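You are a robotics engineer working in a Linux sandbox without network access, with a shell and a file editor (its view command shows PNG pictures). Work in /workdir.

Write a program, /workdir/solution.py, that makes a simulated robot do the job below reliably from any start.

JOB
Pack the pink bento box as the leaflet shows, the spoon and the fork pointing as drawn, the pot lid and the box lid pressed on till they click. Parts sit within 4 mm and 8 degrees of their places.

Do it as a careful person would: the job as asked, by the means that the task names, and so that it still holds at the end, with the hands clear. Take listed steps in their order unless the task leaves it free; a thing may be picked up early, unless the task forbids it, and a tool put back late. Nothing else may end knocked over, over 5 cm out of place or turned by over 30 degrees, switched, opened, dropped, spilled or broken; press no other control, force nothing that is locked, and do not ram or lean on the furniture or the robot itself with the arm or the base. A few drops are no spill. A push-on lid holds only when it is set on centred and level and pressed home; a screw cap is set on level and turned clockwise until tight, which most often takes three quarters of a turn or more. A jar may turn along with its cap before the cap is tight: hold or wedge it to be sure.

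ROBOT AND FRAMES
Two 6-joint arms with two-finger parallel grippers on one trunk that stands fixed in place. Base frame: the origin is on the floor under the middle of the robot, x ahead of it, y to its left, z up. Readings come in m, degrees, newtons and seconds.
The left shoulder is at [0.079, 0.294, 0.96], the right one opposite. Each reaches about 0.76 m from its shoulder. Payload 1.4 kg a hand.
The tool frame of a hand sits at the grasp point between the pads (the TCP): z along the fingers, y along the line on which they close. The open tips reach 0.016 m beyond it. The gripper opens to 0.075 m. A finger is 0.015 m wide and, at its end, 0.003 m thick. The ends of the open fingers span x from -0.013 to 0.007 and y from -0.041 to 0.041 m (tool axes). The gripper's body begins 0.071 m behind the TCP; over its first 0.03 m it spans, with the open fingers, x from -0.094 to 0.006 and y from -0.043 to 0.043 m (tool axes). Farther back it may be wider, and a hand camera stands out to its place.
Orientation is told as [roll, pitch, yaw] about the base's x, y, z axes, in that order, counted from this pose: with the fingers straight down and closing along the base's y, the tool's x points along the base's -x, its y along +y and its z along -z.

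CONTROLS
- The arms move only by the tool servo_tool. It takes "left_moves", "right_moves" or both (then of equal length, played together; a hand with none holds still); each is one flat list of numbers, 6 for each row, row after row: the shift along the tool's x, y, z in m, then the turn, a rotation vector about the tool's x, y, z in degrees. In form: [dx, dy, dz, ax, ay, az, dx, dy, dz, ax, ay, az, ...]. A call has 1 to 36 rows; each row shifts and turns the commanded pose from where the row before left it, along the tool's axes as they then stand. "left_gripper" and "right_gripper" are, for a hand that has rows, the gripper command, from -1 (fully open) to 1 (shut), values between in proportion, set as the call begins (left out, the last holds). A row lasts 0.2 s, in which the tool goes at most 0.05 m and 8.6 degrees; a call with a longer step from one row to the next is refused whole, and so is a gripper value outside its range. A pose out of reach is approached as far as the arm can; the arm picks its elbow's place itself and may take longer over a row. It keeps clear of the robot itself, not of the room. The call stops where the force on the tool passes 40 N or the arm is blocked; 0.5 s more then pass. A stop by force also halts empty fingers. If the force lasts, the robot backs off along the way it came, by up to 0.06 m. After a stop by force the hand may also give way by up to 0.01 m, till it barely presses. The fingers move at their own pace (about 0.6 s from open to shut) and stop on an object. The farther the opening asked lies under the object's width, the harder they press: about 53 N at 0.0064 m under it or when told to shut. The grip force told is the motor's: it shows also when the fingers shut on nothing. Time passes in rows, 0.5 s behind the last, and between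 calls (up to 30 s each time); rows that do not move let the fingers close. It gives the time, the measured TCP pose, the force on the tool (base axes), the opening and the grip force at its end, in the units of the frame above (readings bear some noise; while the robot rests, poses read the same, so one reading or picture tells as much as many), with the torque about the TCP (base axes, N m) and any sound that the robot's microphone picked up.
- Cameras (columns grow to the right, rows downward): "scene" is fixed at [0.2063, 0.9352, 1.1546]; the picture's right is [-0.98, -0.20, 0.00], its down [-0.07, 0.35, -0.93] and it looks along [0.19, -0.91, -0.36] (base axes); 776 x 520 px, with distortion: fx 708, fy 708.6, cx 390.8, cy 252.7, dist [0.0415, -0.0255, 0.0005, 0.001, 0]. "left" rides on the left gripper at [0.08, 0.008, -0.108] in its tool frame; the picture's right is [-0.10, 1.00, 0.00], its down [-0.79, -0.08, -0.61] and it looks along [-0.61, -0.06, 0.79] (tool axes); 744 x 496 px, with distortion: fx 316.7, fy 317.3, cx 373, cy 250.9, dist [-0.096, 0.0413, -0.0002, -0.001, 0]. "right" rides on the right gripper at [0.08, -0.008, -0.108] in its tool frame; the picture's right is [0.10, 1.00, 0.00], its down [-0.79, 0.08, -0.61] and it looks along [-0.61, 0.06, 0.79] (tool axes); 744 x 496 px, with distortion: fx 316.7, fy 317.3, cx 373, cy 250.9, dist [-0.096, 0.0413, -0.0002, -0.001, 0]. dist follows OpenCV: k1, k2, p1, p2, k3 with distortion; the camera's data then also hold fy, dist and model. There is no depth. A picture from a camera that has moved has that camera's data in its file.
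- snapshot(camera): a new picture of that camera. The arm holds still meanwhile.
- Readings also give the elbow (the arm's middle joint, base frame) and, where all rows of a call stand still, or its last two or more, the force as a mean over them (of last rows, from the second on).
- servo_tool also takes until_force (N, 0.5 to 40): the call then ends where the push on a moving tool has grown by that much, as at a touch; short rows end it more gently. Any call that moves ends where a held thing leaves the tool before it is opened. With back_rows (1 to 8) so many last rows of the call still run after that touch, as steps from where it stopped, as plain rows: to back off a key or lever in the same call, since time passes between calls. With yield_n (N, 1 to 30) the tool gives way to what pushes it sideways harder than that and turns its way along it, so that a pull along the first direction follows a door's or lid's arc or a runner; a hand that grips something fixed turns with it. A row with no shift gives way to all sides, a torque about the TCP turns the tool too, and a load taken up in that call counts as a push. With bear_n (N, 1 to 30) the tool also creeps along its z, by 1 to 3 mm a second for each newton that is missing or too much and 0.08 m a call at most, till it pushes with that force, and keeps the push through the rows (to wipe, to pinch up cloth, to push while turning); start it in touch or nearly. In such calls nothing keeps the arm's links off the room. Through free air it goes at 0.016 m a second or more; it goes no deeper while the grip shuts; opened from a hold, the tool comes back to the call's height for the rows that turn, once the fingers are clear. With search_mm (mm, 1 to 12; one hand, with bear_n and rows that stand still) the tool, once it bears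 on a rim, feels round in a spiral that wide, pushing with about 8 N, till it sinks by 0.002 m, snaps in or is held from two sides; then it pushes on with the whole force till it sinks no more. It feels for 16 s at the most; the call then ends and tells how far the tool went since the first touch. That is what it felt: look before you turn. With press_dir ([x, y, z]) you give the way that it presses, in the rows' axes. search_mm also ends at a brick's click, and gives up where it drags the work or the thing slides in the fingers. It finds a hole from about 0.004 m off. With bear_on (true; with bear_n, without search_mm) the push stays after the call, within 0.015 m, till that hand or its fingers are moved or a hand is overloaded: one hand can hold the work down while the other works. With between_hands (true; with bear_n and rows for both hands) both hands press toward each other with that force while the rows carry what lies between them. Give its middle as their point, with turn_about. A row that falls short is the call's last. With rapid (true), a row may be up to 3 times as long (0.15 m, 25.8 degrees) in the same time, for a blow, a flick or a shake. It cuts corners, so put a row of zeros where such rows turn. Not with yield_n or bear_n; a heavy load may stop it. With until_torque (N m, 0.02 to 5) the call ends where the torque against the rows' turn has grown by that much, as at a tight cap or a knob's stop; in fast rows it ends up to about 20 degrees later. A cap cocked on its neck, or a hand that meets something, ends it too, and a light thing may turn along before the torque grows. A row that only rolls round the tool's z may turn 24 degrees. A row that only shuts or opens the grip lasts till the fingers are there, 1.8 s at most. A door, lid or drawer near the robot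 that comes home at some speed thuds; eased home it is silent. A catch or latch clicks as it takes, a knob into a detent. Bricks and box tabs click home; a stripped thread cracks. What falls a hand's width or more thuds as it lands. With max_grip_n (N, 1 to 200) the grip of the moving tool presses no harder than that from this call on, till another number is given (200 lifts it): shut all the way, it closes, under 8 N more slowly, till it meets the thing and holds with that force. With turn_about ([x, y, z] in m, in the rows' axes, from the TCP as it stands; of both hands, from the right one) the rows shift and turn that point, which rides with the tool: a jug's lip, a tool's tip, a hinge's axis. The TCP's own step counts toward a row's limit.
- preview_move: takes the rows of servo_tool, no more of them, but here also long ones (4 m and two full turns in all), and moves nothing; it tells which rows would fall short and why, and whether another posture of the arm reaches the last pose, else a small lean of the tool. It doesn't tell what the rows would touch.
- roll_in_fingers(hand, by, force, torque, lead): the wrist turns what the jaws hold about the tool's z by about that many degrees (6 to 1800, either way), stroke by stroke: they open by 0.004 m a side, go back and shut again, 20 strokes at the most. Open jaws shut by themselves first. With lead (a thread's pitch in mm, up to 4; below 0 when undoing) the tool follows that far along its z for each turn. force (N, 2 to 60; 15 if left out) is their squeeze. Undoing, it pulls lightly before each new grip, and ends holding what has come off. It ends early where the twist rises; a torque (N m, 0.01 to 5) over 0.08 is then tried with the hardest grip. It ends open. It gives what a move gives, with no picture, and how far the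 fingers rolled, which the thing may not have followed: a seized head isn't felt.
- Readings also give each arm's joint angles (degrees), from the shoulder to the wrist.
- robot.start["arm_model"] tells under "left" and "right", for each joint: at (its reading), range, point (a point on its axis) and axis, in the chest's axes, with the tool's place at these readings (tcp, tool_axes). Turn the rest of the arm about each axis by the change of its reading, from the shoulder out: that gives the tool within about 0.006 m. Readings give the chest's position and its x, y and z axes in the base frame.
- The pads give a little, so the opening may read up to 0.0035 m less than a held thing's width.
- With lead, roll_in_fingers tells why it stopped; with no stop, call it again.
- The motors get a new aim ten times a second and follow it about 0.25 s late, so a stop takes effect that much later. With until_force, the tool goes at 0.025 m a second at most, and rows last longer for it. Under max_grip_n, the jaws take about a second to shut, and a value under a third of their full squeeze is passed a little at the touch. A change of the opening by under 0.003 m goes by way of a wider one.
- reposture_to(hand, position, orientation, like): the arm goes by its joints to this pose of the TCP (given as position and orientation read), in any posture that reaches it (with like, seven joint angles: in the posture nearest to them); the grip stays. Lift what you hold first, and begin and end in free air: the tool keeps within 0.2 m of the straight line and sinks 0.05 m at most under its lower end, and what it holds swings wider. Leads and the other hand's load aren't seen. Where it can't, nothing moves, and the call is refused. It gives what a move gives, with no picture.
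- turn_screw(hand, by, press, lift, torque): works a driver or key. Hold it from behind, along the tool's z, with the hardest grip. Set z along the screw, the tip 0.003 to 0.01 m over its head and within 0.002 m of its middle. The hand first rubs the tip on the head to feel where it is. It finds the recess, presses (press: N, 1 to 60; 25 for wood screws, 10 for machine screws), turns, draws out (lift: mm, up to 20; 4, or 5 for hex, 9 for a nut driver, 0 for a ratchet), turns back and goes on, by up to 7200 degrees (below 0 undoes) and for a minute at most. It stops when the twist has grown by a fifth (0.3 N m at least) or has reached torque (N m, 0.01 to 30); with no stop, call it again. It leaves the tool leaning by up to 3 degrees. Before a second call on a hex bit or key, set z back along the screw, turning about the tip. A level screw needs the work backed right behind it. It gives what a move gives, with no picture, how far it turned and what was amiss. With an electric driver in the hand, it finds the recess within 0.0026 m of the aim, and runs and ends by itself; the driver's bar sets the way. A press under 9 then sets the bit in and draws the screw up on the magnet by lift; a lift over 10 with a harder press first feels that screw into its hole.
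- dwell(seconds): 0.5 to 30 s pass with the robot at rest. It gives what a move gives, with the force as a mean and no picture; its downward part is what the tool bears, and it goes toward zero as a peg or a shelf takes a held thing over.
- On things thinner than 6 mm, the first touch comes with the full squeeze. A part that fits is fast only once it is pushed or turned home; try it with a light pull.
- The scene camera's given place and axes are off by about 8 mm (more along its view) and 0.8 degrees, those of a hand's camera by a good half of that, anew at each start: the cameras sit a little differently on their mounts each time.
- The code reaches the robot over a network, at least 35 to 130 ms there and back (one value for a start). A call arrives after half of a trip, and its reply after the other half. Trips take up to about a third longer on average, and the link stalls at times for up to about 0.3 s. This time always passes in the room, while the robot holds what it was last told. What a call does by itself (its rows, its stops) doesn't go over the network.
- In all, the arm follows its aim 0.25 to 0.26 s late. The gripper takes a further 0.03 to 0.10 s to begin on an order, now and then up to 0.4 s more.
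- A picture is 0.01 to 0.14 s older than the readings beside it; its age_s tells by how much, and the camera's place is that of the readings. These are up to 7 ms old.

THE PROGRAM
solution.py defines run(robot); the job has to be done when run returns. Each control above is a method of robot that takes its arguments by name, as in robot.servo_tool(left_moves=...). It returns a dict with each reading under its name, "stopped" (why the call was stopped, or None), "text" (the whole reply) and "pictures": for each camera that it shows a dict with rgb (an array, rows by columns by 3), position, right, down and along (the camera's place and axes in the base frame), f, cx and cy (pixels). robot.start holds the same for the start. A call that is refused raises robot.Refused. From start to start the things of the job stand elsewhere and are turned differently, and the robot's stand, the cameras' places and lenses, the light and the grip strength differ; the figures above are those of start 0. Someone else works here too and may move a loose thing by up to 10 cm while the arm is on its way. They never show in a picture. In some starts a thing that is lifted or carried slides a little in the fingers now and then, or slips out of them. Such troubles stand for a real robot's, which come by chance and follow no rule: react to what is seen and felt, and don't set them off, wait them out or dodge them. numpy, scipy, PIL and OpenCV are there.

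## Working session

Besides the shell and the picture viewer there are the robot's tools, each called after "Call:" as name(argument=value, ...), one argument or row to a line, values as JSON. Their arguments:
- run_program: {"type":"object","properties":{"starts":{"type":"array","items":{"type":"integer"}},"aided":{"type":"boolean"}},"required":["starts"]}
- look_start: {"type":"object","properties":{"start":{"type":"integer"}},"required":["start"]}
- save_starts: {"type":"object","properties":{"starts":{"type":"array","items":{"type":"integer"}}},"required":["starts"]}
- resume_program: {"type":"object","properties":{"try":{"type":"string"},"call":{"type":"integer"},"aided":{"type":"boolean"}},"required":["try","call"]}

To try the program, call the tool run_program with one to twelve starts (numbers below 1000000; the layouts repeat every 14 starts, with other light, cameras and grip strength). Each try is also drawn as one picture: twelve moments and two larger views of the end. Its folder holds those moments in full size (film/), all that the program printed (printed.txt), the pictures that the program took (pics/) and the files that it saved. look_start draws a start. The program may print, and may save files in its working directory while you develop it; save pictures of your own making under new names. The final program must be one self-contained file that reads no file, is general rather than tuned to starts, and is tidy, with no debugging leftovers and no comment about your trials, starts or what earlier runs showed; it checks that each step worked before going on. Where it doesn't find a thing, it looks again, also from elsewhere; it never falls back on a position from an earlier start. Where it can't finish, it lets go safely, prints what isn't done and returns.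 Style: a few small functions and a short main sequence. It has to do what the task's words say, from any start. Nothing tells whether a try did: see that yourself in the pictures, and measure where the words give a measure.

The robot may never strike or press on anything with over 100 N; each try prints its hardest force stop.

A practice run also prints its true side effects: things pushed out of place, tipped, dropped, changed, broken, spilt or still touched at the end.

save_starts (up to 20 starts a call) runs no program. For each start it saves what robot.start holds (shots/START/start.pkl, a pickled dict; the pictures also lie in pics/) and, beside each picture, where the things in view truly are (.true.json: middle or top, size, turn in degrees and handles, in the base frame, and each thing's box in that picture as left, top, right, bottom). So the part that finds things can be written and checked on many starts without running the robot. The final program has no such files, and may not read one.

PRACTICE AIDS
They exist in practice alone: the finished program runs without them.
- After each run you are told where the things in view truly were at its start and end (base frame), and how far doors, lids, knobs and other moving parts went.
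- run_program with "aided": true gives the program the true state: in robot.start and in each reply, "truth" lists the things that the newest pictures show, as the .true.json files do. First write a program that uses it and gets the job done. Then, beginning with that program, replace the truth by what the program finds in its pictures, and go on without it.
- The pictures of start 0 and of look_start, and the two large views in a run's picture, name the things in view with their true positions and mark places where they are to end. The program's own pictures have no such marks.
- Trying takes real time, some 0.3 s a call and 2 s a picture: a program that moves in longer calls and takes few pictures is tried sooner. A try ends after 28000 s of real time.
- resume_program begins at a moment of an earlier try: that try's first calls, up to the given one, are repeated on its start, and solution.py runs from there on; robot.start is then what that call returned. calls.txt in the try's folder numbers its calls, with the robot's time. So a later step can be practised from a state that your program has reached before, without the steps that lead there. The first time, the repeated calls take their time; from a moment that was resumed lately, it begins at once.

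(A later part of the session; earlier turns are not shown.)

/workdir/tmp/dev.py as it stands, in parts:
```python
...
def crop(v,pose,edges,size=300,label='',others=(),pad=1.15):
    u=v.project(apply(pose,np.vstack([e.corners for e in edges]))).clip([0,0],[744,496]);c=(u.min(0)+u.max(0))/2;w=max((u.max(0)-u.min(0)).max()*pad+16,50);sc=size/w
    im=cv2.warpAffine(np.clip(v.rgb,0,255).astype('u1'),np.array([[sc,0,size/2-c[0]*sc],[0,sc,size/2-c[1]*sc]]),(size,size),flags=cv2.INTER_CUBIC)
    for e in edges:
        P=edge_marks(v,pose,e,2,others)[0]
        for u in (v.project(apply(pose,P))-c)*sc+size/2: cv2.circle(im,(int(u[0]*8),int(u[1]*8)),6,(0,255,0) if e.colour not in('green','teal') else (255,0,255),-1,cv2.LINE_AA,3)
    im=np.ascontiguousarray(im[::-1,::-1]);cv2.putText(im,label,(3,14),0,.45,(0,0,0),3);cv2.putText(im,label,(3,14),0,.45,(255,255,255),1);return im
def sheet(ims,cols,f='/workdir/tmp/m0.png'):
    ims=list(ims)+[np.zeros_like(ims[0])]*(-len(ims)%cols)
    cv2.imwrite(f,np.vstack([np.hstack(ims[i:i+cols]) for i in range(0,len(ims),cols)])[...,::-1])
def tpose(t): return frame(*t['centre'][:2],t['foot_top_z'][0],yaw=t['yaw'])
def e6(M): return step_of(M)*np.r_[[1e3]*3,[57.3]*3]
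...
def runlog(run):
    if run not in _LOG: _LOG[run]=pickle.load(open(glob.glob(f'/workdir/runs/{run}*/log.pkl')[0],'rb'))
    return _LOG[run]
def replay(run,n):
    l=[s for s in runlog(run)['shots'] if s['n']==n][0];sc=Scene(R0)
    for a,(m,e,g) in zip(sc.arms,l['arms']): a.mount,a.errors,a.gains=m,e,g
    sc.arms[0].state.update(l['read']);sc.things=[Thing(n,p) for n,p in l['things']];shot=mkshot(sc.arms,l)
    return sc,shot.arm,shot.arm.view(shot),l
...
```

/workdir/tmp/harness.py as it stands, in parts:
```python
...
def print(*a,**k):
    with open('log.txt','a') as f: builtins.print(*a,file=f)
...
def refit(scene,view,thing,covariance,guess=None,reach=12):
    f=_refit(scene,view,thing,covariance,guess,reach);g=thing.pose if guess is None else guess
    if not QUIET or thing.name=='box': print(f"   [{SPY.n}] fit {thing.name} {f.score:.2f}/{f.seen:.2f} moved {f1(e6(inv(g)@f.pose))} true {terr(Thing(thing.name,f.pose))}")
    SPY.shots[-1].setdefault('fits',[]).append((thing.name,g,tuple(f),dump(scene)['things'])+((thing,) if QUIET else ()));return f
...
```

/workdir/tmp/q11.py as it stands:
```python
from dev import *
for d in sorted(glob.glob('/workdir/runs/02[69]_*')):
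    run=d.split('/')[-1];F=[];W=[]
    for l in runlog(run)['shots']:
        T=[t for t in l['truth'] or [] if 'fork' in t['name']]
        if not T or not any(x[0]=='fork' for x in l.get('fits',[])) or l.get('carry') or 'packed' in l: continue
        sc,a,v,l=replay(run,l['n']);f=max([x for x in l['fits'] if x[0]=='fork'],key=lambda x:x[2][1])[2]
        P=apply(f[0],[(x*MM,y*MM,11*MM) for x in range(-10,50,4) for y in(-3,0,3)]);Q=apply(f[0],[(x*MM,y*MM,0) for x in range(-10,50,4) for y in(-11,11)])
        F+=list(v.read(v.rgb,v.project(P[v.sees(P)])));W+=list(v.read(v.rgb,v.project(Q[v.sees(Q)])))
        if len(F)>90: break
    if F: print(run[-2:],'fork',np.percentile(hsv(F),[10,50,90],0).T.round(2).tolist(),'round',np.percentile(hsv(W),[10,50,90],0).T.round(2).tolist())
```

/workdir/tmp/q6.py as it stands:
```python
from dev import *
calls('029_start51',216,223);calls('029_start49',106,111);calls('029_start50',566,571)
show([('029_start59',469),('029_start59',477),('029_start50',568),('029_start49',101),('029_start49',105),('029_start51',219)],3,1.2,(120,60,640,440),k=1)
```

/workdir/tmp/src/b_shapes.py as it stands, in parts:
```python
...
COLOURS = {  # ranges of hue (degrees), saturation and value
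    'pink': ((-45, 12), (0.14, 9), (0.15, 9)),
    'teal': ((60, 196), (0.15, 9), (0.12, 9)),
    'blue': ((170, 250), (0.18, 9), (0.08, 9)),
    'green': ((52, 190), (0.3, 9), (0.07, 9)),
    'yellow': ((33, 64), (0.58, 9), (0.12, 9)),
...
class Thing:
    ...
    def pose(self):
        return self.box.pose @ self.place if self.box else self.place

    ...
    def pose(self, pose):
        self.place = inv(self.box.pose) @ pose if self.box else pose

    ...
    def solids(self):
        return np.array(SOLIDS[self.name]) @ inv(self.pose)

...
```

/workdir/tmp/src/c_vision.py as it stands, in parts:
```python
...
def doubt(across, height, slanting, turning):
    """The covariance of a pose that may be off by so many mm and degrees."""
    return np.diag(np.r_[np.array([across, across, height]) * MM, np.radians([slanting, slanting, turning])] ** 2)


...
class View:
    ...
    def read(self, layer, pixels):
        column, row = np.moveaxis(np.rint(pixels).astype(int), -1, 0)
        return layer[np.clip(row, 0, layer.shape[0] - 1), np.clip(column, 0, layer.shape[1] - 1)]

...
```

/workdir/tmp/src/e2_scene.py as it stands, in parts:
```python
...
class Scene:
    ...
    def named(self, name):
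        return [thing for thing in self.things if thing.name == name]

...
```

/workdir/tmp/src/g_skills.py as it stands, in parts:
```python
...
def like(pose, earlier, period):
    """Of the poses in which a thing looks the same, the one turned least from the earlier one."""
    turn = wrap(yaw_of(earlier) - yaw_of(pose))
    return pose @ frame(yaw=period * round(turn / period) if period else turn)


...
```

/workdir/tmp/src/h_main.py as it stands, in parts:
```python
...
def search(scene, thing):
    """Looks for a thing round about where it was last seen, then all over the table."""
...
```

```bash
cd /workdir/tmp; export OMP_NUM_THREADS=1 OPENBLAS_NUM_THREADS=1; cat src/f_plan.py; python q11.py; cat harness.py 2>/dev/null || cat src/harness.py
```

```text
# ---------------------------------------------------------------- planning

HOVER = 0.06
# Where the fingertips go in a thing's frame and how wide it is there (mm), their heading and lean, and what that costs
Spot = namedtuple('Spot', 'x y z width heading lean cost', defaults=(0, 0, 0))
# The grip in N, by how many degrees the closing fingers may twist and tip the thing, by how many mm they let go,
# and what it costs to set it down on the way
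Hold = namedtuple('Hold', 'force twist tip spots let_go stop', defaults=(6, 3.5))
HANDLE = [Spot(0, 0, 2.5, 14), Spot(38, 0, 2.5, 14, cost=3)]
HOLDS = {
    'box': Hold(40, 0, 0, [spot for side in (1, -1) for spot in (Spot(15, 56.5 * side, 44, 3), Spot(86.5 * side, 15, 44, 3, 90))]),
    'long divider': Hold(40, 50, 7, [Spot(-27, 0, 22, 3)], let_go=22, stop=5),
    'short divider': Hold(40, 10, 7, [Spot(0, 0, 22, 3)], let_go=14, stop=40),
    'roll': Hold(10, 0, 0, [Spot(0, 0, 17, 34), Spot(0, 0, 17, 35, lean=8), Spot(0, 0, 17, 35, lean=-8)]),
    'pot': Hold(15, 0, 0, [Spot(0, 0, 9, 32), Spot(0, 0, 14, 32, cost=3)]),
    'cup': Hold(10, 0, 0, [Spot(0, 0, 11, 43.5)]),
    'pot lid': Hold(20, 0, 0, [Spot(0, 0, 4, 33.5)]),
    'tomato': Hold(8, 0, 0, [Spot(0, 0, 7.5, 27)], let_go=3),
    'deck': Hold(40, 0, 7, [Spot(0, 0, 5, 6)]),
    'fork': Hold(25, 30, 7, HANDLE + [Spot(-33, 0, 2, 22, cost=4)]),
    'spoon': Hold(25, 30, 7, HANDLE + [Spot(-43, 0, 2, 26, cost=4)]),
    'lid': Hold(40, 10, 7, [Spot(0, 0, 14.5, 16)]),
}
# A way to hold a thing that is at a given pose: the tool goes to pose @ turn @ grasp
Way = namedtuple('Way', 'cost arm grasp width turn opening')
Move = namedtuple('Move', 'cost pick place')


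def cost_of(option):
    return option.cost


@cache
def grasps(name):
    """Tool poses in the thing's frame, each with its spot, the frame of that spot, and its tilt."""
    period, result = KINDS[name].period, []
    for spot, back, tilt in product(HOLDS[name].spots, (0, 180) if period else (0,), [*range(0, 51, 5), 53, 56, 58]):
        height = spot.z + 4 * np.cos(np.radians(tilt)) + 6.8 * np.sin(np.radians(tilt))
        pivot = frame(yaw=back * (period == 180)) @ frame(spot.x * MM, spot.y * MM, height * MM, yaw=back * (period == 360))
        result.append((pivot @ pointing(0, 0, 0, spot.heading, tilt, spot.lean) @ frame(z=-0.012), spot, pivot, tilt))
    return result


@cache
def turns(name, picking):
    """The turns of a thing that do no harm, each with its cost and how much wider the hand opens, the cheapest first."""
    hold, period = HOLDS[name], KINDS[name].period
    if picking and period:
        options = [(4 * (yaw / (hold.twist + 1)) ** 2 + abs(yaw) / 10 + abs(roll) / 4, frame(roll=roll, yaw=yaw), abs(yaw) * 0.6)
                   for yaw, roll in product(range(-hold.twist, hold.twist + 1, 10), {0, hold.tip, -hold.tip})]
    else:
        options = [(0, frame(yaw=yaw), 0) for yaw in range(0, 360, 360 if name == 'box' else period or 10)]
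    margins = [(0, 22, 0), (0.8, 14, 0), (2.5, 8, 0)] if picking else [(0, hold.let_go, 0)]
    margins += [(7, 8, 2.8), (7, 8, -2.8)] * (picking and period == 360)
    return sorted(((cost + extra, turn @ frame(y=aside * MM), (wider + margin) * MM)
                   for (cost, turn, wider), (extra, margin, aside) in product(options, margins)), key=lambda item: item[0])


def strain(arm, tool, points, solids, care):
    """How awkward a tool pose is: near the joints' limits, near other things, or unsteady with a straight arm."""
    slack, bend, *_ = arm.posture(tool)
    if slack < 2 or arm.posture(raised(tool, HOVER)).slack < 0:
        return np.inf
    hand = apply(tool, points)
    room = min(gap(solids, hand).min(), hand[points[:, 2] < -0.04, 2].min() - TABLE) / MM
    return ((max(20 - slack, 0) / 9) ** 2 + 2 / slack + care * (max(80 - bend, 0) / 25) ** 2
            + (max(8 - room, 0) / 4) ** 2 + 3 * max(-room, 0) + 15 * (room < -0.7))


def ways(scene, thing, pose, purpose, budget=np.inf):
    """For each arm and grasp, the best way to 'pick' the thing from the pose, or to 'stop' or 'place' it there."""
    solids, picking, result = scene.solids(pose[:3, 3], 0.2, thing), purpose == 'pick', []
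    choices = list(product(scene.arms, grasps(thing.name)))
    for (arm, (grasp, spot, pivot, tilt)), limit in zip(choices, np.broadcast_to(budget, len(choices))):
        best = Way(np.inf, arm, grasp, spot.width * MM, None, None)
        cost = spot.cost * picking + ((tilt - 18) / 25) ** 2 + abs(spot.lean) / 16
        if purpose == 'place':
            cost += np.inf if spot.cost else (max(tilt - 30, 0) / 7) ** 2
        for extra, turn, wider in turns(thing.name, picking):
            if cost + extra + 0.05 >= min(best.cost, limit):
                break
            turn, opening = pivot @ turn @ inv(pivot) if picking else turn, min(best.width + wider, OPEN)
            tool = pose @ turn @ grasp
            total = cost + extra + strain(arm, tool, hand_points(opening, best.width), solids, 0.2 if picking else 1)
            if picking and total < best.cost:
                total += 3 * sum(norm(step_of(inv(tool) @ tried) / np.repeat([0.02, 0.25], 3)) < 1 for tried in thing.tried)
                if thing.kind.period and abs(yaw_of(turn)) > 5:
                    total += 6 * (gap(solids, apply(pose @ turn @ inv(thing.pose), thing.corners())).min() < 2 * MM)
            best = min(best, best._replace(cost=total, turn=turn, opening=opening), key=cost_of)
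        result.append(best)
    return result


def best_move(picks, places):
    return min((Move(pick.cost + place.cost, pick, place) for pick, place in zip(picks, places)), key=cost_of)


def free_pose(scene, thing, yaws, wanted, ignored=()):
    """An upright pose on the table or on a tray, with room about it, near the wanted place and the first yaw."""
    step = 5 * MM
    grid = np.stack(np.meshgrid(np.arange(0.18, 0.7, step), np.arange(-0.55, 0.55, step), [TABLE + 9 * MM]), -1)[:, :, 0]
    table = ConvexHull(np.vstack([other.corners()[:, :2] for other in scene.things if other.name != 'leaflet'])).equations
    room = gap(scene.solids(MIDDLE, 1, thing, *ignored), grid.reshape(-1, 3)).reshape(grid.shape[:2])
    room = np.minimum(room, 0.02 - (grid[..., :2] @ table[:, :2].T + table[:, 2]).max(2)).astype('f4')
    costs = []
    for yaw in yaws:
        shape = np.zeros((51, 51), 'u1')
        cells = apply(frame(yaw=yaw), ring(*thing.kind.size[:2], thing.kind.corner, 0))[:, :2] / step + 25
        cv2.fillConvexPoly(shape, np.rint(cells).astype('i4'), 1)
        least = cv2.erode(room, shape, borderValue=0)
        costs.append(norm(grid[..., :2] - wanted, axis=2) + abs(yaw - yaws[0]) * MM - 3 * np.minimum(least, 0.035) + (least < 6 * MM))
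    turn, row, column = np.unravel_index(np.argmin(costs), np.shape(costs))
    return scene.standing(frame(*grid[row, column], yaw=yaws[turn]))


def plan(scene, thing, goal, purpose):
    """The move to the goal, or to a stop on the way where the thing can be taken anew; and that stop."""
    picks, places = ways(scene, thing, thing.pose, 'pick'), ways(scene, thing, goal, purpose)
    pick_costs, place_costs = np.minimum([[way.cost for way in picks], [way.cost for way in places]], 999)
    best, stop = best_move(picks, places), None
    total, stop_cost = best.cost, HOLDS[thing.name].stop
    for y, yaw in product((0.15, -0.15, 0), range(0, thing.kind.period or 1, 45)):
        if total > pick_costs.min() + place_costs.min() + stop_cost + 0.7:
            pose = free_pose(scene, thing, [yaw], (0.41, y))
            first = best_move(picks, ways(scene, thing, pose, 'stop', total - stop_cost - place_costs.min() - pick_costs))
            if first.cost < np.inf:
                second = best_move(ways(scene, thing, pose, 'pick', total - stop_cost - first.cost - place_costs), places)
                if first.cost + stop_cost + second.cost < total:
                    best, stop, total = first, pose, first.cost + stop_cost + second.cost
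    return best, stop
42 fork [[25.77, 28.15, 29.09], [0.79, 0.91, 0.96], [0.54, 0.77, 0.91]] round [[42.4, 44.91, 45.78], [0.82, 0.9, 0.98], [0.47, 0.75, 0.79]]
43 fork [[28.54, 29.32, 29.94], [0.9, 0.96, 0.97], [0.46, 0.52, 0.83]] round [[38.77, 44.07, 45.92], [0.88, 0.95, 0.99], [0.4, 0.61, 0.71]]
44 fork [[26.86, 28.39, 29.09], [0.84, 0.92, 0.97], [0.51, 0.73, 0.95]] round [[44.19, 45.05, 45.83], [0.78, 0.88, 0.99], [0.44, 0.71, 0.78]]
46 fork [[28.13, 28.97, 29.63], [0.91, 0.94, 0.96], [0.42, 0.7, 0.75]] round [[29.05, 32.36, 46.12], [0.5, 0.76, 0.98], [0.29, 0.42, 0.6]]
48 fork [[28.08, 28.92, 29.57], [0.87, 0.93, 0.97], [0.51, 0.78, 0.95]] round [[31.12, 32.25, 33.65], [0.47, 0.57, 0.8], [0.31, 0.49, 0.59]]
49 fork [[28.81, 29.58, 30.28], [0.89, 0.95, 0.98], [0.48, 0.73, 0.96]] round [[40.63, 44.01, 45.56], [0.87, 0.94, 1.0], [0.41, 0.7, 0.77]]
50 fork [[26.91, 27.82, 28.77], [0.88, 0.91, 0.98], [0.33, 0.69, 0.85]] round [[28.91, 30.86, 45.14], [0.48, 0.88, 0.97], [0.19, 0.43, 0.63]]
51 fork [[28.68, 29.74, 30.34], [0.88, 0.95, 0.98], [0.49, 0.69, 0.95]] round [[41.5, 44.73, 46.42], [0.87, 0.95, 0.99], [0.43, 0.71, 0.76]]
52 fork [[26.45, 28.19, 29.03], [0.79, 0.92, 0.95], [0.54, 0.77, 1.0]] round [[38.15, 43.63, 45.08], [0.86, 0.97, 0.99], [0.48, 0.64, 0.89]]
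53 fork [[27.47, 28.9, 29.44], [0.86, 0.95, 0.97], [0.55, 0.64, 0.93]] round [[41.7, 44.47, 45.5], [0.85, 0.91, 0.99], [0.46, 0.7, 0.77]]
54 fork [[28.0, 29.06, 29.85], [0.91, 0.96, 0.98], [0.41, 0.54, 0.73]] round [[39.97, 44.3, 45.48], [0.9, 0.97, 1.0], [0.32, 0.48, 0.59]]
55 fork [[27.88, 28.99, 29.58], [0.88, 0.95, 0.98], [0.39, 0.56, 0.78]] round [[38.97, 43.98, 45.99], [0.88, 0.95, 1.0], [0.33, 0.59, 0.63]]
59 fork [[27.8, 29.33, 29.83], [0.88, 0.94, 0.96], [0.53, 0.66, 0.92]] round [[29.15, 32.32, 35.23], [0.54, 0.73, 0.9], [0.35, 0.47, 0.64]]
61 fork [[28.46, 29.51, 30.14], [0.88, 0.95, 0.98], [0.53, 0.68, 0.89]] round [[44.07, 45.38, 46.37], [0.89, 0.96, 0.99], [0.45, 0.6, 0.74]]
import pickle, time, os, glob, traceback, builtins
def print(*a,**k):
    with open('log.txt','a') as f: builtins.print(*a,file=f)
np.set_printoptions(suppress=True,linewidth=200,precision=1,legacy='1.25')
NAME={'pink bento box':'box','long white divider':'long divider','short teal divider':'short divider','rice roll':'roll','white sauce pot':'pot','yellow fluted cup':'cup','green pot lid':'pot lid','cherry tomato':'tomato','cream cutlery deck':'deck','orange baby fork':'fork','blue baby spoon':'spoon','teal bento lid':'lid','blue tray':'blue tray','yellow tray':'yellow tray','bento box leaflet':'leaflet'}
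def tpose(t): return frame(*t['centre'][:2],t['foot_top_z'][0],yaw=t['yaw'])
def e6(M): return step_of(M)*np.r_[[1e3]*3,[57.3]*3]
def p6(M): return np.r_[M[:3,3]*1e3,angles_of(M)]
def f1(v): return '['+' '.join(f'{x:.1f}' for x in v)+']'
def note(r): return ' '.join([r['stopped'] or '']+[l for l in r['text'].split('\n') if not l.startswith(('time','left','right','chest','stops so far')) and l.strip()]).strip()
class Spy:
    def __init__(s,robot): s.r=robot;s.start=robot.start;s.n=s.last=0;s.calls=[];s.shots=[];s.truth=None;s.scene=None;s.Refused=robot.Refused
    def __getattr__(s,name):
        def call(**k):
            r=getattr(s.r,name)(**k);s.n+=1
            if name!='snapshot':
                s.last=s.n
                if note(r): print(f'   [{s.n}] !!',note(r)[:300])
            s.calls.append((s.n,name,k,{a:b for a,b in r.items() if a!='pictures'}))
            if name=='snapshot':
                s.truth=r.get('truth');p=dict(r['pictures'][k['camera']]);p['rgb']=cv2.imencode('.png',np.asarray(p['rgb'],'u1'))[1]
                s.shots.append(dict(n=s.n,cam=k['camera'],pic=p,truth=s.truth,**dump(s.scene)));s.shots[-1]['read']={a:b for a,b in s.shots[-1]['read'].items()}
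            return r
        return call
def dump(sc): return dict(read={k:v for k,v in sc.arms[0].state.items() if k not in('pictures','truth')},arms=[(a.mount,a.errors,a.gains) for a in sc.arms],trail=[a.trail.copy() for a in sc.arms],things=[(t.name,t.pose.copy()) for t in sc.things])
def restore(sc,d):
    for a,(m,e,g) in zip(sc.arms,d['arms']): a.mount,a.errors,a.gains=m,e,g
    sc.things=[Thing(n,p) for n,p in d['things']]
    for a,t in zip(sc.arms,d.get('trail',[])): a.trail=t
def finish(spy): pickle.dump(dict(calls=spy.calls,shots=spy.shots,end=dump(spy.scene)),open('log.pkl','wb'))
def compare(sc,T):
    out=[]
    for th in sc.things:
        c=[t for t in T if NAME.get(t['name'])==th.name]
        if not c: out.append(f'{th.name} ?');continue
        t=min(c,key=lambda t:norm(th.pose[:2,3]-t['centre'][:2]));e=e6(inv(tpose(t))@th.pose)
        if norm(e[:2])>6 or abs(wrap(e[5],360 if th.name=='box' else th.kind.period or 1))>5: out.append(f"{th.name} {norm(e[:2]):.0f}"+(f"/{wrap(e[5],360 if th.name=='box' else th.kind.period):.0f}" if th.kind.period else ''))
    print('STOCK',len(sc.things),', '.join(out))
def tr(name,near=None):
    c=[t for t in SPY.truth or [] if NAME.get(t['name'])==name]
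    if not c: return None
    return min(c,key=lambda t:norm(np.array(t['centre'][:2])-(near[:2,3] if near is not None else 0)))
def rel(name,near,place):
    t,b=tr(name,near),tr('box')
    if not t or not b: return '?'
    M=inv(tpose(b))@tpose(t);return f"{f1((M-place)[:3,3]*1e3)} yaw {wrap(yaw_of(M)-yaw_of(place),KINDS[name].period or 1e-9):.1f} tilt {t['tilt']}"
def terr(th):
    t=tr(th.name,th.pose)
    if not t: return '?'
    return f"{f1(e6(inv(like(tpose(t),th.pose,th.kind.period))@th.pose))} tilt {t['tilt']}"
def cp(tag,**extra):
    d=dump(SPY.scene);d['extra']=extra;d['n']=SPY.last;pickle.dump(d,open(f'cp_{SPY.last}.pkl','wb'));print(f'== {tag} call {SPY.last} t={d["read"]["time"]:.0f} cpu={time.process_time():.0f}')
def begin(robot):
    global SPY
    cv2.setNumThreads(1)
    SPY=Spy(robot);sc=SPY.scene=Scene(SPY)
    if robot.start['time']>0:
        for f in sorted(glob.glob('/workdir/runs/*/cp_*.pkl'),reverse=True)[:3000]:
            d=pickle.load(open(f,'rb'))
            if abs(d['read']['time']-robot.start['time'])<3 and all(norm(np.array(d['read'][k])-robot.start[k])<.002 for k in('left_position','right_position')):
                restore(sc,d);SPY.n=SPY.last=d['n'];print('resumed',f,d['read']['time'],robot.start['time']);return sc,d['extra']
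        raise SystemExit('no checkpoint')
    return sc,None
_refit,_fit,_plan,_pick=refit,fit,plan,pick
LASTFITS=[]
def fit(view,edges,guess,*a):
    f=_fit(view,edges,guess,*a);LASTFITS.append((guess,f));return f
def refit(scene,view,thing,covariance,guess=None,reach=12):
    f=_refit(scene,view,thing,covariance,guess,reach);g=thing.pose if guess is None else guess
    if not QUIET or thing.name=='box': print(f"   [{SPY.n}] fit {thing.name} {f.score:.2f}/{f.seen:.2f} moved {f1(e6(inv(g)@f.pose))} true {terr(Thing(thing.name,f.pose))}")
    SPY.shots[-1].setdefault('fits',[]).append((thing.name,g,tuple(f),dump(scene)['things'])+((thing,) if QUIET else ()));return f
def plan(scene,thing,goal,purpose):
    m,stop=_plan(scene,thing,goal,purpose);g=goal if stop is None else stop
    if m.cost<np.inf:
        a=m.pick.arm;A,B=thing.pose@m.pick.turn@m.pick.grasp,g@m.place.turn@m.place.grasp
        print(f"  plan {thing.name} {a.name} {m.pick.cost:.1f} {p6(A).round()} b{a.posture(A).bend:.0f} -> {m.place.cost:.1f} {p6(B).round()} b{a.posture(B).bend:.0f}",'STOP' if stop is not None else '')
    return m,stop
def pick(scene,thing,way):
    h=_pick(scene,thing,way);print(f"   [{SPY.n}] gripped w {way.arm.opening*1e3:.1f} slid {f1(e6(h@way.grasp))}");return h
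def sc_(c,tag): a=c.arm;print(f"   [{SPY.n}] {tag} off {f1(c.offset)} F {f1(a.reading('contact_force'))} w {a.opening*1e3:.1f}")
_go,_look,_release=Carry.go,Carry.look,Carry.release
def go(c,touching=False,push=0,**o): r=_go(c,touching,push,**o);sc_(c,'go'+'T'*touching+(f' P{push}' if push else '')+' '+' '.join(f'{k[0] if k!="yaw" else k}{v:.1f}' for k,v in o.items()));return r
def look(c,*a,**k):
    h=c.held;LASTFITS.clear()
    try: return _look(c,*a,**k)
    finally:
        (g,f),(_,s),(_,s2)=LASTFITS[:1]*3 if 'divider' in c.thing.name else LASTFITS[:3]
        SPY.shots[-1].setdefault('fits',[]).insert(0,(c.thing.name,c.thing.pose,(c.thing.pose,f.score,f.seen,None),dump(c.scene)['things']));SPY.shots[-1]['carry']=dict(name=c.thing.name,guess=g,held0=h,held=c.held,gripped=c.gripped,place=c.place.copy(),box=c.box and c.box.pose,offset=c.offset)
        sc_(c,f'look {f.score:.2f},{s.score:.2f},{s2.score:.2f}/{f.seen:.2f} {f1(e6(c.held@inv(h)))}{" SLID" if c.held is c.gripped and c.held is not h else ""} true '+(rel(c.thing.name,c.thing.pose,c.place) if c.box else terr(c.thing)))
def release(c):
    if c.box and c.thing.name in WATCH: c.arm.shoot();sc_(c,'before release true '+rel(c.thing.name,c.goal,c.place))
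    _release(c)
WATCH=['roll','pot','cup','tomato']
Carry.go,Carry.look,Carry.release=go,look,release
_inspect,_shift=inspect,shift
def inspect(sc,arm,packed):
    global QUIET
    QUIET=True;m=_inspect(sc,arm,packed);QUIET=False;F={id(x[4]):x for x in SPY.shots[-1].get('fits',[])};SPY.shots[-1]['packed']=[(sc.things.index(t),p) for t,p in packed.items()]
    out=[]
    for t,p in packed.items():
        if id(t) in F and (t is list(packed)[-1] or t.name in LOOSE and F[id(t)][2][2]>.4):
            out.append(f"{t.name} {F[id(t)][2][1]:.2f}/{F[id(t)][2][2]:.2f} {f1(m[t]*1e3) if t in m else '-'}={rel(t.name,sc.box.pose@p,p).split(' yaw')[0]}")
    SPY.shots[-1]['fits']=[x[:4] for x in SPY.shots[-1].get('fits',[])]
    print(f'   [{SPY.n}] INSPECT {arm.name[0]}','; '.join(out));return m
def shift(sc,th,miss): print('  SHIFT',th.name,f1(miss*1e3));_shift(sc,th,miss)
QUIET=False
def run(robot):
    sc,ex=begin(robot)
    try:
        if ex is None:
            survey(sc);compare(sc,[t for s in SPY.shots for t in s['truth'] or []]);ex=dict(i=-1,packed=[]);cp('surveyed',**ex)
        if ex['i']<0: station_box(sc)
        packed=sc.packed={sc.things[k]:place_of(STEPS[j]) for j,k in enumerate(ex['packed'])}
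        for t in packed: t.rest_in(sc.box)
        for i in range(max(ex['i'],0),LAST+1):
            cp(f'step {i} {STEPS[i].name if i<14 else ""}',i=i,packed=[sc.things.index(t) for t in packed])
            if i==LAST: break
            pack(sc,STEPS[i]);th=list(packed)[-1];print('  END',th.name,rel(th.name,th.pose,place_of(STEPS[i])))
            if i==9: print('  ALL',' '.join(rel(t.name,sc.box.pose@p,p).split(' yaw')[0] for t,p in packed.items()))
    except Exception: print('FAIL',traceback.format_exc()[-700:])
    finally:
        for a in sc.arms: a.park()
        finish(SPY)
```

```bash
cd /workdir/tmp; export OMP_NUM_THREADS=1 OPENBLAS_NUM_THREADS=1; cat > q12.py <<'E'
from dev import *
opts=[((17,35),(0.68,9),(0.2,9)),((17,35),(0.8,9),(0.2,9)),((17,33.5),(0.8,9),(0.2,9)),((17,33.5),(0.84,9),(0.2,9)),((17,35),(0.76,9),(0.2,9))]
for d in sorted(glob.glob('/workdir/runs/02[69]_*')):
    run=d.split('/')[-1]
    for l in runlog(run)['shots']:
        T=[t for t in l['truth'] or [] if 'fork' in t['name']]
        fs=[x for x in l.get('fits',[]) if x[0]=='fork']
        if not T or not fs or l.get('carry') or 'packed' in l: continue
        sc,a,v,l=replay(run,l['n']);th=sc.named('fork')[0];out=[]
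        for o in opts:
            COLOURS['orange']=o
            f=refit(sc,v,th,doubt(6,2,.5,4),fs[0][1]);e=e6(inv(like(tpose(T[0]),f.pose,180))@f.pose)
            out.append(f'{f.score:.2f} [{e[0]:5.1f}{e[1]:5.1f}{e[2]:5.1f}]')
        print(run[-2:],l['n'],f'{f.seen:.2f}',' | '.join(out))
E
python q12.py
```

```text
42 489 1.00 0.69 [ -1.6  1.8 -4.7] | 0.68 [ -1.5  1.8 -4.6] | 0.68 [ -3.3  1.8 -5.6] | 0.63 [ -3.1  1.8 -5.3] | 0.69 [ -1.6  1.8 -4.6]
42 493 1.00 0.69 [ -2.5  2.9 -4.4] | 0.69 [ -2.5  2.9 -4.4] | 0.65 [ -2.9  2.9 -4.7] | 0.64 [ -2.9  2.9 -4.8] | 0.70 [ -2.5  2.9 -4.4]
43 526 0.96 0.76 [ -4.9 -0.3 -4.0] | 0.75 [ -4.8 -0.3 -3.9] | 0.73 [ -4.8 -0.3 -3.7] | 0.74 [ -4.8 -0.3 -3.7] | 0.76 [ -4.9 -0.3 -4.0]
43 530 1.00 0.64 [ -4.4 -0.2 -3.1] | 0.64 [ -4.5 -0.2 -3.3] | 0.67 [ -4.8 -0.2 -3.5] | 0.67 [ -4.9 -0.2 -3.6] | 0.64 [ -4.5 -0.2 -3.2]
44 437 0.89 0.72 [  1.0  1.9 -3.6] | 0.71 [  0.9  1.9 -3.7] | 0.72 [  1.3  1.9 -3.6] | 0.72 [  0.7  1.9 -3.8] | 0.72 [  1.3  1.9 -3.5]
44 441 1.00 0.70 [ -0.1  3.0 -2.8] | 0.70 [ -0.1  3.0 -2.8] | 0.68 [ -0.4  3.0 -3.0] | 0.68 [ -0.3  3.0 -3.0] | 0.70 [ -0.1  3.0 -2.8]
46 646 0.61 0.52 [ -2.6 -2.0  2.1] | 0.68 [ -1.5 -1.6  0.3] | 0.71 [ -1.3 -1.6 -0.0] | 0.80 [ -1.1 -1.5 -0.4] | 0.63 [ -2.1 -1.8  1.3]
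46 650 0.87 0.44 [ -1.5 -2.2  0.0] | 0.49 [ -1.7 -2.2  0.1] | 0.52 [ -1.7 -2.2  0.1] | 0.58 [  2.8 -1.1 -4.9] | 0.47 [ -1.6 -2.2  0.0]
46 674 1.00 0.79 [ -2.3  2.3 -1.3] | 0.73 [ -3.3  2.3 -1.7] | 0.72 [ -3.4  2.3 -1.7] | 0.69 [ -3.9  2.2 -2.4] | 0.78 [ -2.3  2.3 -1.3]
46 681 1.00 0.70 [ -1.2  1.6 -0.7] | 0.58 [ -5.9  1.5 -3.9] | 0.60 [ -6.5  1.6 -4.3] | 0.60 [ -6.7  1.6 -4.6] | 0.60 [ -1.6  1.5 -1.0]
48 456 1.00 0.56 [  0.3  1.9 -0.0] | 0.66 [  0.3  2.2  0.6] | 0.64 [ -1.7  1.1 -3.3] | 0.68 [ -1.9  0.9 -3.7] | 0.66 [  0.7  2.2  1.1]
48 460 1.00 0.46 [  1.6  1.8  0.2] | 0.61 [  0.6  1.8  0.0] | 0.67 [ -0.8  1.4 -1.9] | 0.71 [ -1.5  1.2 -2.8] | 0.58 [  0.6  1.8  0.0]
49 478 0.98 0.77 [ -1.1  3.7 -1.2] | 0.77 [ -1.1  3.7 -1.2] | 0.73 [ -3.1  3.6 -2.1] | 0.75 [ -1.1  3.7 -1.3] | 0.77 [ -1.1  3.7 -1.2]
49 482 1.00 0.75 [ -0.3  4.6 -0.1] | 0.74 [ -0.3  4.6 -0.1] | 0.72 [ -1.0  4.6 -0.4] | 0.72 [ -1.0  4.6 -0.3] | 0.75 [ -0.3  4.6 -0.1]
50 564 1.00 0.59 [  2.3  0.8 -5.6] | 0.45 [  1.7  0.7 -4.4] | 0.46 [  1.8  0.7 -4.5] | 0.31 [  0.8  0.7 -1.0] | 0.59 [  2.2  0.8 -5.8]
50 568 1.00 0.61 [  3.9  2.0 -6.3] | 0.59 [  4.5  2.1 -7.1] | 0.59 [  4.5  2.1 -7.1] | 0.51 [  4.0  2.1 -6.6] | 0.64 [  4.1  2.0 -6.5]
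50 589 1.00 0.83 [ -1.2  0.2 -2.0] | 0.76 [ -0.7  0.3 -0.1] | 0.75 [ -1.1  0.3 -0.4] | 0.74 [ -0.9  0.3 -0.2] | 0.74 [ -0.9  0.3 -0.6]
50 593 1.00 0.81 [ -2.2  0.9 -1.4] | 0.71 [ -2.2  0.9 -1.5] | 0.67 [ -2.3  0.9 -1.5] | 0.63 [ -2.4  0.9 -1.5] | 0.76 [ -2.2  0.9 -1.5]
51 629 0.86 0.71 [ -3.7  1.8 -4.4] | 0.73 [ -4.0  1.8 -4.4] | 0.72 [ -4.2  1.8 -4.9] | 0.71 [ -4.0  1.8 -4.7] | 0.73 [ -4.0  1.8 -4.4]
51 633 1.00 0.70 [ -2.4  1.3 -2.9] | 0.70 [ -2.4  1.3 -2.9] | 0.65 [ -2.7  1.3 -3.1] | 0.66 [ -2.7  1.3 -3.2] | 0.70 [ -2.4  1.3 -2.9]
52 484 1.00 0.74 [ -2.1  2.1 -3.7] | 0.74 [ -2.0  2.1 -3.6] | 0.73 [ -2.2  2.1 -3.8] | 0.68 [ -2.1  2.1 -3.7] | 0.75 [ -2.1  2.1 -3.8]
52 488 1.00 0.63 [ -1.9  0.5 -2.5] | 0.63 [ -2.2  0.5 -2.8] | 0.67 [ -2.7  0.5 -3.1] | 0.64 [ -2.6  0.5 -3.1] | 0.63 [ -2.1  0.5 -2.8]
53 498 1.00 0.78 [ -3.5  1.7 -3.7] | 0.78 [ -3.5  1.7 -3.7] | 0.74 [ -3.5  1.7 -3.9] | 0.73 [ -3.5  1.7 -3.8] | 0.78 [ -3.4  1.7 -3.7]
53 502 1.00 0.69 [ -3.6  1.9 -3.3] | 0.69 [ -3.7  1.9 -3.4] | 0.66 [ -4.0  1.9 -3.6] | 0.66 [ -4.1  1.9 -3.6] | 0.69 [ -3.6  1.9 -3.3]
54 426 0.94 0.71 [ -1.9  0.9 -4.0] | 0.71 [ -2.0  0.9 -4.1] | 0.70 [ -2.2  0.9 -4.2] | 0.71 [ -2.0  0.9 -4.0] | 0.71 [ -1.7  0.9 -3.9]
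54 430 1.00 0.69 [ -1.8  0.1 -3.6] | 0.69 [ -1.8  0.1 -3.6] | 0.66 [ -2.3  0.1 -4.0] | 0.66 [ -2.3  0.1 -4.1] | 0.68 [ -1.8  0.1 -3.6]
55 484 1.00 0.72 [ -4.2  1.1 -5.2] | 0.72 [ -4.2  1.1 -5.1] | 0.74 [ -4.2  1.2 -4.9] | 0.72 [ -4.2  1.1 -5.2] | 0.72 [ -4.2  1.1 -5.2]
55 488 1.00 0.68 [ -3.3  0.9 -2.8] | 0.69 [ -3.4  0.9 -2.9] | 0.69 [ -3.7  0.9 -3.3] | 0.69 [ -3.8  0.9 -3.3] | 0.68 [ -3.3  0.9 -2.8]
59 469 0.89 0.49 [  8.4  2.3  2.9] | 0.51 [  3.9  2.4  3.1] | 0.58 [ -2.8  1.5 -2.9] | 0.59 [ -2.8  1.4 -2.9] | 0.53 [  9.8  2.5  4.0]
59 473 0.94 0.38 [  2.7  4.5 -1.0] | 0.41 [  6.8  5.2  2.2] | 0.43 [  0.8  4.4 -1.0] | 0.43 [  0.8  4.4 -0.7] | 0.41 [  6.6  5.1  1.6]
59 477 1.00 0.54 [  4.4 -0.3 -0.3] | 0.61 [ -0.8  1.1 -2.4] | 0.66 [ -0.9  1.1 -2.4] | 0.61 [ -0.7  0.8 -1.8] | 0.61 [ -0.8  1.5 -3.2]
59 479 0.66 0.39 [  0.5  2.9 -1.7] | 0.40 [  0.1  2.9 -1.7] | 0.50 [  0.3  2.9 -1.7] | 0.49 [ -2.0  2.9 -2.0] | 0.39 [  1.0  3.0 -1.4]
59 482 1.00 0.51 [  5.9  1.2 -0.6] | 0.57 [  0.8  2.8 -3.1] | 0.65 [  0.6  3.0 -3.3] | 0.58 [  0.7  2.5 -2.4] | 0.59 [  0.8  3.1 -3.7]
59 485 1.00 0.43 [  1.6  2.4 -1.5] | 0.49 [  2.2  2.4 -0.8] | 0.55 [ -0.4  1.9 -3.3] | 0.51 [ -0.1  1.9 -2.8] | 0.48 [  1.7  2.3 -1.4]
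59 490 1.00 0.36 [ -0.3  1.4 -1.7] | 0.33 [ -2.6  0.8 -4.0] | 0.38 [ -4.0  1.3 -2.6] | 0.38 [ -5.1  1.3 -3.4] | 0.35 [ -0.7  1.3 -2.0]
59 494 1.00 0.54 [  4.4  0.3 -1.6] | 0.60 [ -0.7  1.6 -3.6] | 0.66 [ -0.7  1.7 -3.7] | 0.60 [ -0.6  0.8 -2.3] | 0.58 [  3.5  0.6 -2.0]
59 496 0.98 0.35 [  0.9  3.5 -3.5] | 0.62 [ -2.0  3.7 -5.3] | 0.67 [ -2.1  3.7 -5.3] | 0.68 [ -3.0  3.7 -5.8] | 0.52 [ -0.9  3.6 -4.5]
59 499 1.00 0.59 [  7.0  0.2 -0.4] | 0.62 [  0.0  1.6 -2.9] | 0.66 [  0.1  1.8 -3.2] | 0.64 [  0.2  0.9 -1.7] | 0.63 [  3.4  1.4 -2.3]
59 501 1.00 0.44 [  0.4  3.5 -1.7] | 0.39 [  0.1  3.3 -1.3] | 0.40 [ -0.6  3.3 -1.6] | 0.37 [ -0.2  3.4 -1.3] | 0.44 [ 10.2  5.4  6.2]
59 505 1.00 0.29 [  0.7  2.2 -1.1] | 0.25 [  2.4  2.0 -0.2] | 0.27 [ -2.7  2.2 -0.8] | 0.27 [ -2.6  2.3 -0.8] | 0.26 [  7.2  2.0  1.1]
59 509 1.00 0.54 [  4.2 -0.2 -0.7] | 0.57 [ -0.8  1.5 -3.3] | 0.64 [ -1.1  1.2 -3.0] | 0.59 [ -1.0  0.6 -2.1] | 0.58 [ -0.2  1.5 -3.4]
59 511 0.85 0.44 [ -0.6  3.3 -1.8] | 0.38 [ -1.4  3.2 -1.9] | 0.41 [ -0.9  3.2 -1.7] | 0.35 [ -4.1  2.6 -3.4] | 0.44 [ -1.4  3.2 -2.1]
59 515 1.00 0.20 [ -1.1  1.3 -1.2] | 0.23 [  1.5  1.1 -0.4] | 0.28 [ -1.1  0.9 -0.5] | 0.28 [ -0.2  0.8 -0.3] | 0.22 [  2.1  1.0 -0.3]
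59 518 1.00 0.53 [  4.3  0.7 -0.8] | 0.60 [ -1.1  2.0 -3.0] | 0.66 [ -1.2  2.0 -3.3] | 0.63 [ -1.0  1.6 -2.6] | 0.59 [ -1.0  2.3 -3.7]
59 520 0.74 0.23 [  8.2  3.6  3.0] | 0.49 [ -3.0  4.6 -4.8] | 0.57 [ -3.5  4.7 -4.9] | 0.61 [ -4.1  4.8 -5.4] | 0.37 [ -2.0  4.4 -4.0]
59 524 1.00 0.60 [  5.1  2.0 -0.2] | 0.60 [  0.2  3.9 -3.0] | 0.68 [  0.1  4.0 -3.1] | 0.61 [  0.3  3.2 -1.9] | 0.62 [  4.0  2.6 -1.1]
59 526 0.87 0.41 [  6.9  3.2  1.2] | 0.64 [ -2.0  3.5 -5.6] | 0.67 [ -2.1  3.5 -5.4] | 0.73 [ -2.4  3.5 -6.2] | 0.53 [  8.0  3.2  2.3]
59 530 1.00 0.31 [  0.4  4.4 -1.7] | 0.43 [  0.4  4.4 -1.6] | 0.52 [ -1.6  4.5 -1.8] | 0.48 [ -1.8  4.5 -1.9] | 0.41 [ -0.0  4.4 -2.0]
59 534 1.00 0.55 [  4.7  0.8 -0.5] | 0.63 [ -1.3  2.3 -3.2] | 0.67 [ -1.4  2.4 -3.3] | 0.61 [ -1.3  1.5 -1.9] | 0.64 [ -1.2  2.5 -3.7]
61 583 0.90 0.77 [ -2.7  0.1 -4.4] | 0.75 [ -2.4  0.1 -4.4] | 0.76 [ -2.9  0.1 -4.4] | 0.76 [ -3.0  0.0 -4.4] | 0.76 [ -2.3  0.1 -4.3]
61 587 1.00 0.72 [ -2.5  1.2 -3.3] | 0.72 [ -2.4  1.2 -3.3] | 0.69 [ -2.9  1.2 -3.6] | 0.69 [ -2.9  1.2 -3.6] | 0.72 [ -2.4  1.2 -3.3]
```

```bash
cd /workdir/tmp; export OMP_NUM_THREADS=1 OPENBLAS_NUM_THREADS=1; cat > q13.py <<'E'
from dev import *
COLOURS['orange']=((17,33.5),(0.8,9),(0.2,9))
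ims=[]
for run,n in [('029_start59',469),('029_start59',473),('029_start59',490),('029_start59',515),('029_start50',564),('029_start50',568)]:
    sc,a,v,l=replay(run,n);th=sc.named('fork')[0];fs=[x for x in l.get('fits',[]) if x[0]=='fork']
    f=refit(sc,v,th,doubt(6,2,.5,4),fs[0][1])
    ims.append(crop(v,f.pose,th.kind.edges,420,f'{run[-2:]} {n} {f.score:.2f}',[sc.solids(f.pose[:3,3],.15,th)],1.3))
sheet(ims,3)
E
python q13.py
```

```text
(no output)
```

View /workdir/tmp/m0.png

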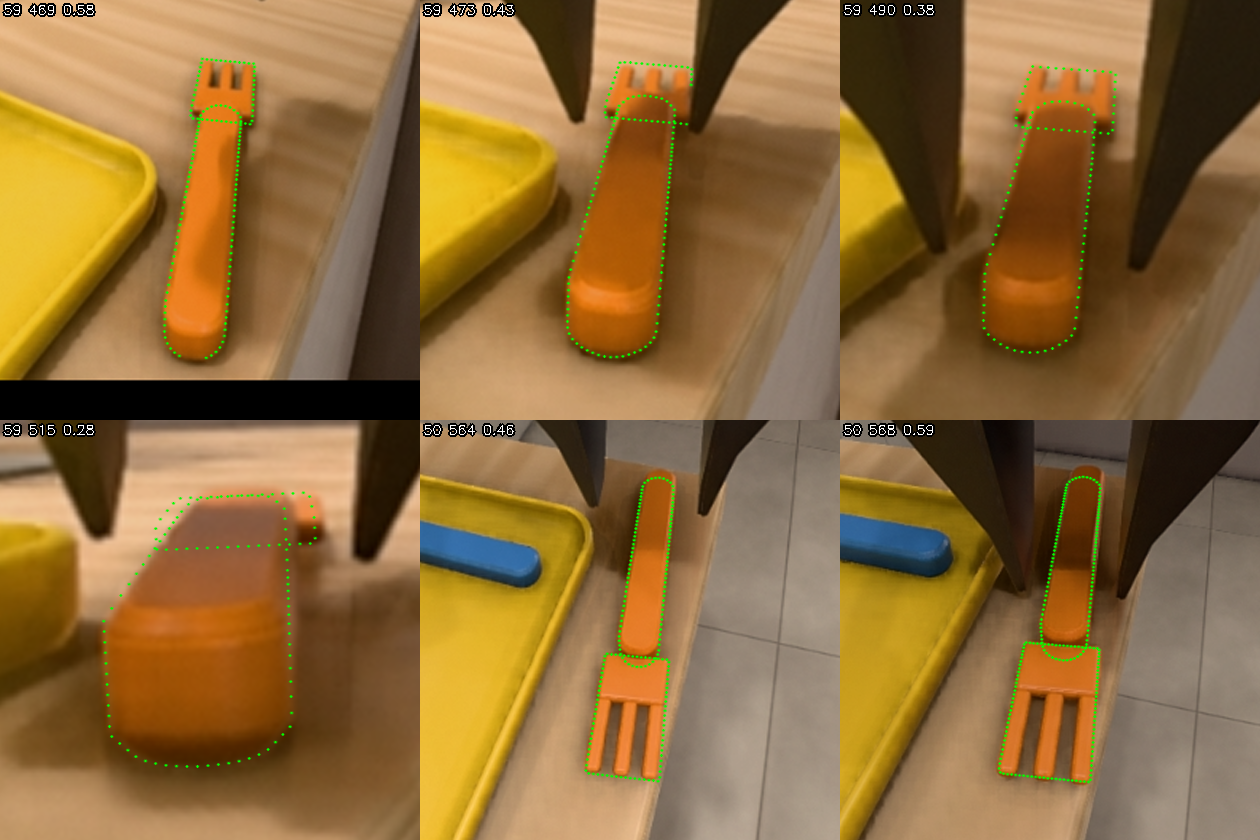

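```bash
cd /workdir/tmp; export OMP_NUM_THREADS=1 OPENBLAS_NUM_THREADS=1; cat > q14.py <<'E'
import re,glob,numpy as np,collections
D=collections.defaultdict(list);S=collections.defaultdict(list)
for f in sorted(glob.glob('/workdir/runs/02[69]_*/log.txt')):
    L=open(f).read().split('\n')
    for i,l in enumerate(L):
        if '] gripped' in l:
            m=re.search(r'fit (.*?) ([\d.]+)/.*true \[(.*?)\]',L[i-1])
            if m: D[m[1]].append([float(x) for x in m[3].split()][2]);S[m[1]].append(float(m[2]))
for k,v in D.items(): print(k,len(v),np.percentile(v,[5,25,50,75,95]).round(1),np.percentile(S[k],[0,5,50]).round(2))
E
python q14.py; awk "/== step 11 /,/== step 12 /" ../runs/029_start50/log.txt | head -30 | cut -c1-220
```

```text
roll 69 [-1.7 -0.2  0.5  1.4  2.6] [0.03 0.59 0.82]
spoon 16 [-2.7 -1.5 -0.2  0.4  2.4] [0.74 0.76 0.82]
box 52 [-0.9 -0.1  0.7  1.1  1.9] [0.56 0.7  0.86]
long divider 18 [-4.4 -3.  -1.3 -0.9 -0.2] [0.   0.04 0.7 ]
short divider 15 [-1.8 -1.4 -1.2 -0.9 -0.4] [0.7  0.71 0.83]
pot 18 [-3.7  0.3  1.   2.8  5. ] [0.46 0.6  0.86]
cup 23 [-2.  -0.8  0.4  1.8  2.8] [0.51 0.57 0.76]
pot lid 18 [-1.1 -0.2  1.   1.7  3.3] [0.76 0.85 0.97]
tomato 19 [-2.2 -0.8 -0.2  1.9  3.9] [0.   0.64 0.87]
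deck 15 [1.2 1.5 1.7 2.1 2.8] [0.99 1.   1.  ]
fork 14 [-3.9 -3.2 -2.8 -0.9  6.2] [0.18 0.19 0.69]
lid 13 [-2.7 -2.3 -2.1 -1.5 -0.8] [0.86 0.9  0.97]
== step 11 fork call 561 t=874 cpu=207
  plan fork right 2.3 [ 243. -395.  764.  -82.   10.    0.] b134 -> 0.3 [ 385. -263.  768.  -90.   10.    0.] b104 STOP
   [564] fit fork 0.59/1.00 moved [2.1 3.9 -5.6 0.2 -0.5 0.5] true [2.3 0.8 -5.6 0.2 -0.5 -0.0] tilt 0
   [564] fit fork 0.33/1.00 moved [-5.3 1.9 2.5 0.0 0.1 1.4] true [-0.1 0.5 2.5 0.1 -0.1 -175.6] tilt 0
   [564] fit fork 0.60/1.00 moved [0.1 -0.1 -6.1 0.2 -0.3 -3.0] true [2.7 0.8 -6.1 0.2 -0.3 0.0] tilt 0
   [564] fit fork 0.12/0.70 moved [-3.2 9.8 -0.4 -0.0 -0.0 6.9] true [68.2 -7.4 -0.4 -0.0 0.0 -26.1] tilt 0
   [568] fit fork 0.61/1.00 moved [1.6 1.2 -0.7 0.1 -0.2 0.4] true [3.9 2.0 -6.3 0.3 -0.7 0.4] tilt 0
   [569] !! stopped in row 2 (right hand): the force on the tool passed its limit at 40 N (the readings are from after the stop); the commanded pose is now the measured one stopped in row 2 (right hand): the force on the
   [571] gripped w 13.3 slid [-1.2 0.0 5.3 0.0 -0.5 0.0]
   [575] look 0.73,0.77,0.77/0.78 [-0.3 0.4 -1.6 -0.2 0.4 -0.3] true [0.1 1.7 -4.4 -0.2 0.7 0.1] tilt 1 off [-0.3 -0.1 30.6 0.7 0.2 0.1] F [1.7 -0.1 0.8] w 13.2
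   [576] go z25.0 x0.0 off [-0.3 -0.0 24.3 -0.1 0.1 -0.3] F [-0.1 -0.5 1.0] w 13.2
   [577] go z25.0 x0.0 off [0.6 -0.4 24.7 0.0 -0.1 0.1] F [0.9 0.5 -0.9] w 13.2
   [578] go z25.0 x0.0 off [-1.0 0.1 24.3 -0.1 0.2 0.1] F [0.7 0.1 -0.6] w 13.2
   [579] look 0.73,0.76,0.77/0.78 [0.1 -0.0 -0.3 0.0 -0.6 0.0] true [1.0 1.9 -5.3 -0.3 -0.7 0.0] tilt 0 off [-1.1 -0.0 24.7 -0.7 0.3 0.0] F [0.7 0.1 -0.6] w 13.2
   [580] go z19.0 x0.0 off [-0.6 0.3 19.2 -0.1 0.4 0.0] F [-0.6 -0.2 0.5] w 13.2
   [581] go z13.0 off [1.0 -0.3 13.0 0.2 -0.4 -0.1] F [0.2 1.3 0.5] w 13.2
   [582] go z8.0 off [1.3 0.7 8.3 -0.0 -0.3 0.0] F [-0.5 -0.5 -0.4] w 13.2
   [583] goT z2.0 off [-0.1 -0.4 2.3 0.1 -0.2 -0.1] F [1.3 0.5 0.1] w 13.2
  plan fork right 0.2 [ 385. -270.  769.   90.   25.    0.] b104 -> 2.0 [390.  33. 809.   0.  25.   1.] b72 
   [589] fit fork 0.83/1.00 moved [-2.2 -1.8 -2.0 0.0 -0.3 -0.4] true [-1.2 0.2 -2.0 0.0 -0.3 -0.4] tilt 0
   [593] fit fork 0.81/1.00 moved [-0.9 0.8 0.6 0.1 -0.5 0.4] true [-2.2 0.9 -1.4 0.1 -0.8 -0.0] tilt 0
   [596] gripped w 12.9 slid [0.4 0.0 -0.9 0.0 0.3 0.0]
   [600] fit box 0.87/0.48 moved [-1.0 -0.9 0.2 0.6 0.1 0.0] true [-0.1 -2.8 0.5 -0.0 -0.2 0.4] tilt 0
   [600] look 0.75,0.77,0.71/0.66 [0.4 -0.0 -0.1 0.1 -0.2 0.1] true [3.0 0.0 31.5] yaw 1.0 tilt 1 off [1.6 -0.0 32.0 -1.1 0.0 0.3] F [1.7 1.7 1.3] w 12.8
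   [601] go z23.5 off [0.0 2.1 23.4 0.4 -0.0 -0.3] F [-2.3 -2.1 0.2] w 12.8
   [602] go z16.5 x0.0 y0.0 off [-0.9 -0.7 17.9 -0.1 0.2 0.1] F [0.6 0.0 0.9] w 12.8
   [603] fit box 0.92/0.50 moved [0.1 0.0 -0.2 0.5 -0.2 0.0] true [0.0 -2.8 0.3 0.5 -0.5 0.4] tilt 0
   [603] look 0.78,0.77,0.77/0.66 [0.0 -0.0 -0.2 -0.0 0.2 0.0] true [0.0 -1.0 17.5] yaw 1.0 tilt 1 off [-0.6 -0.2 18.5 -0.6 0.2 0.1] F [0.6 0.0 0.9] w 12.8
   [604] go z12.5 x-0.0 y0.0 off [0.9 0.1 11.7 -0.0 -0.1 -0.3] F [-0.7 -0.9 0.6] w 12.8
   [605] go z9.5 x-0.0 y0.0 off [-0.9 0.3 10.4 -0.1 0.0 -0.1] F [-0.5 0.4 0.5] w 12.8
```

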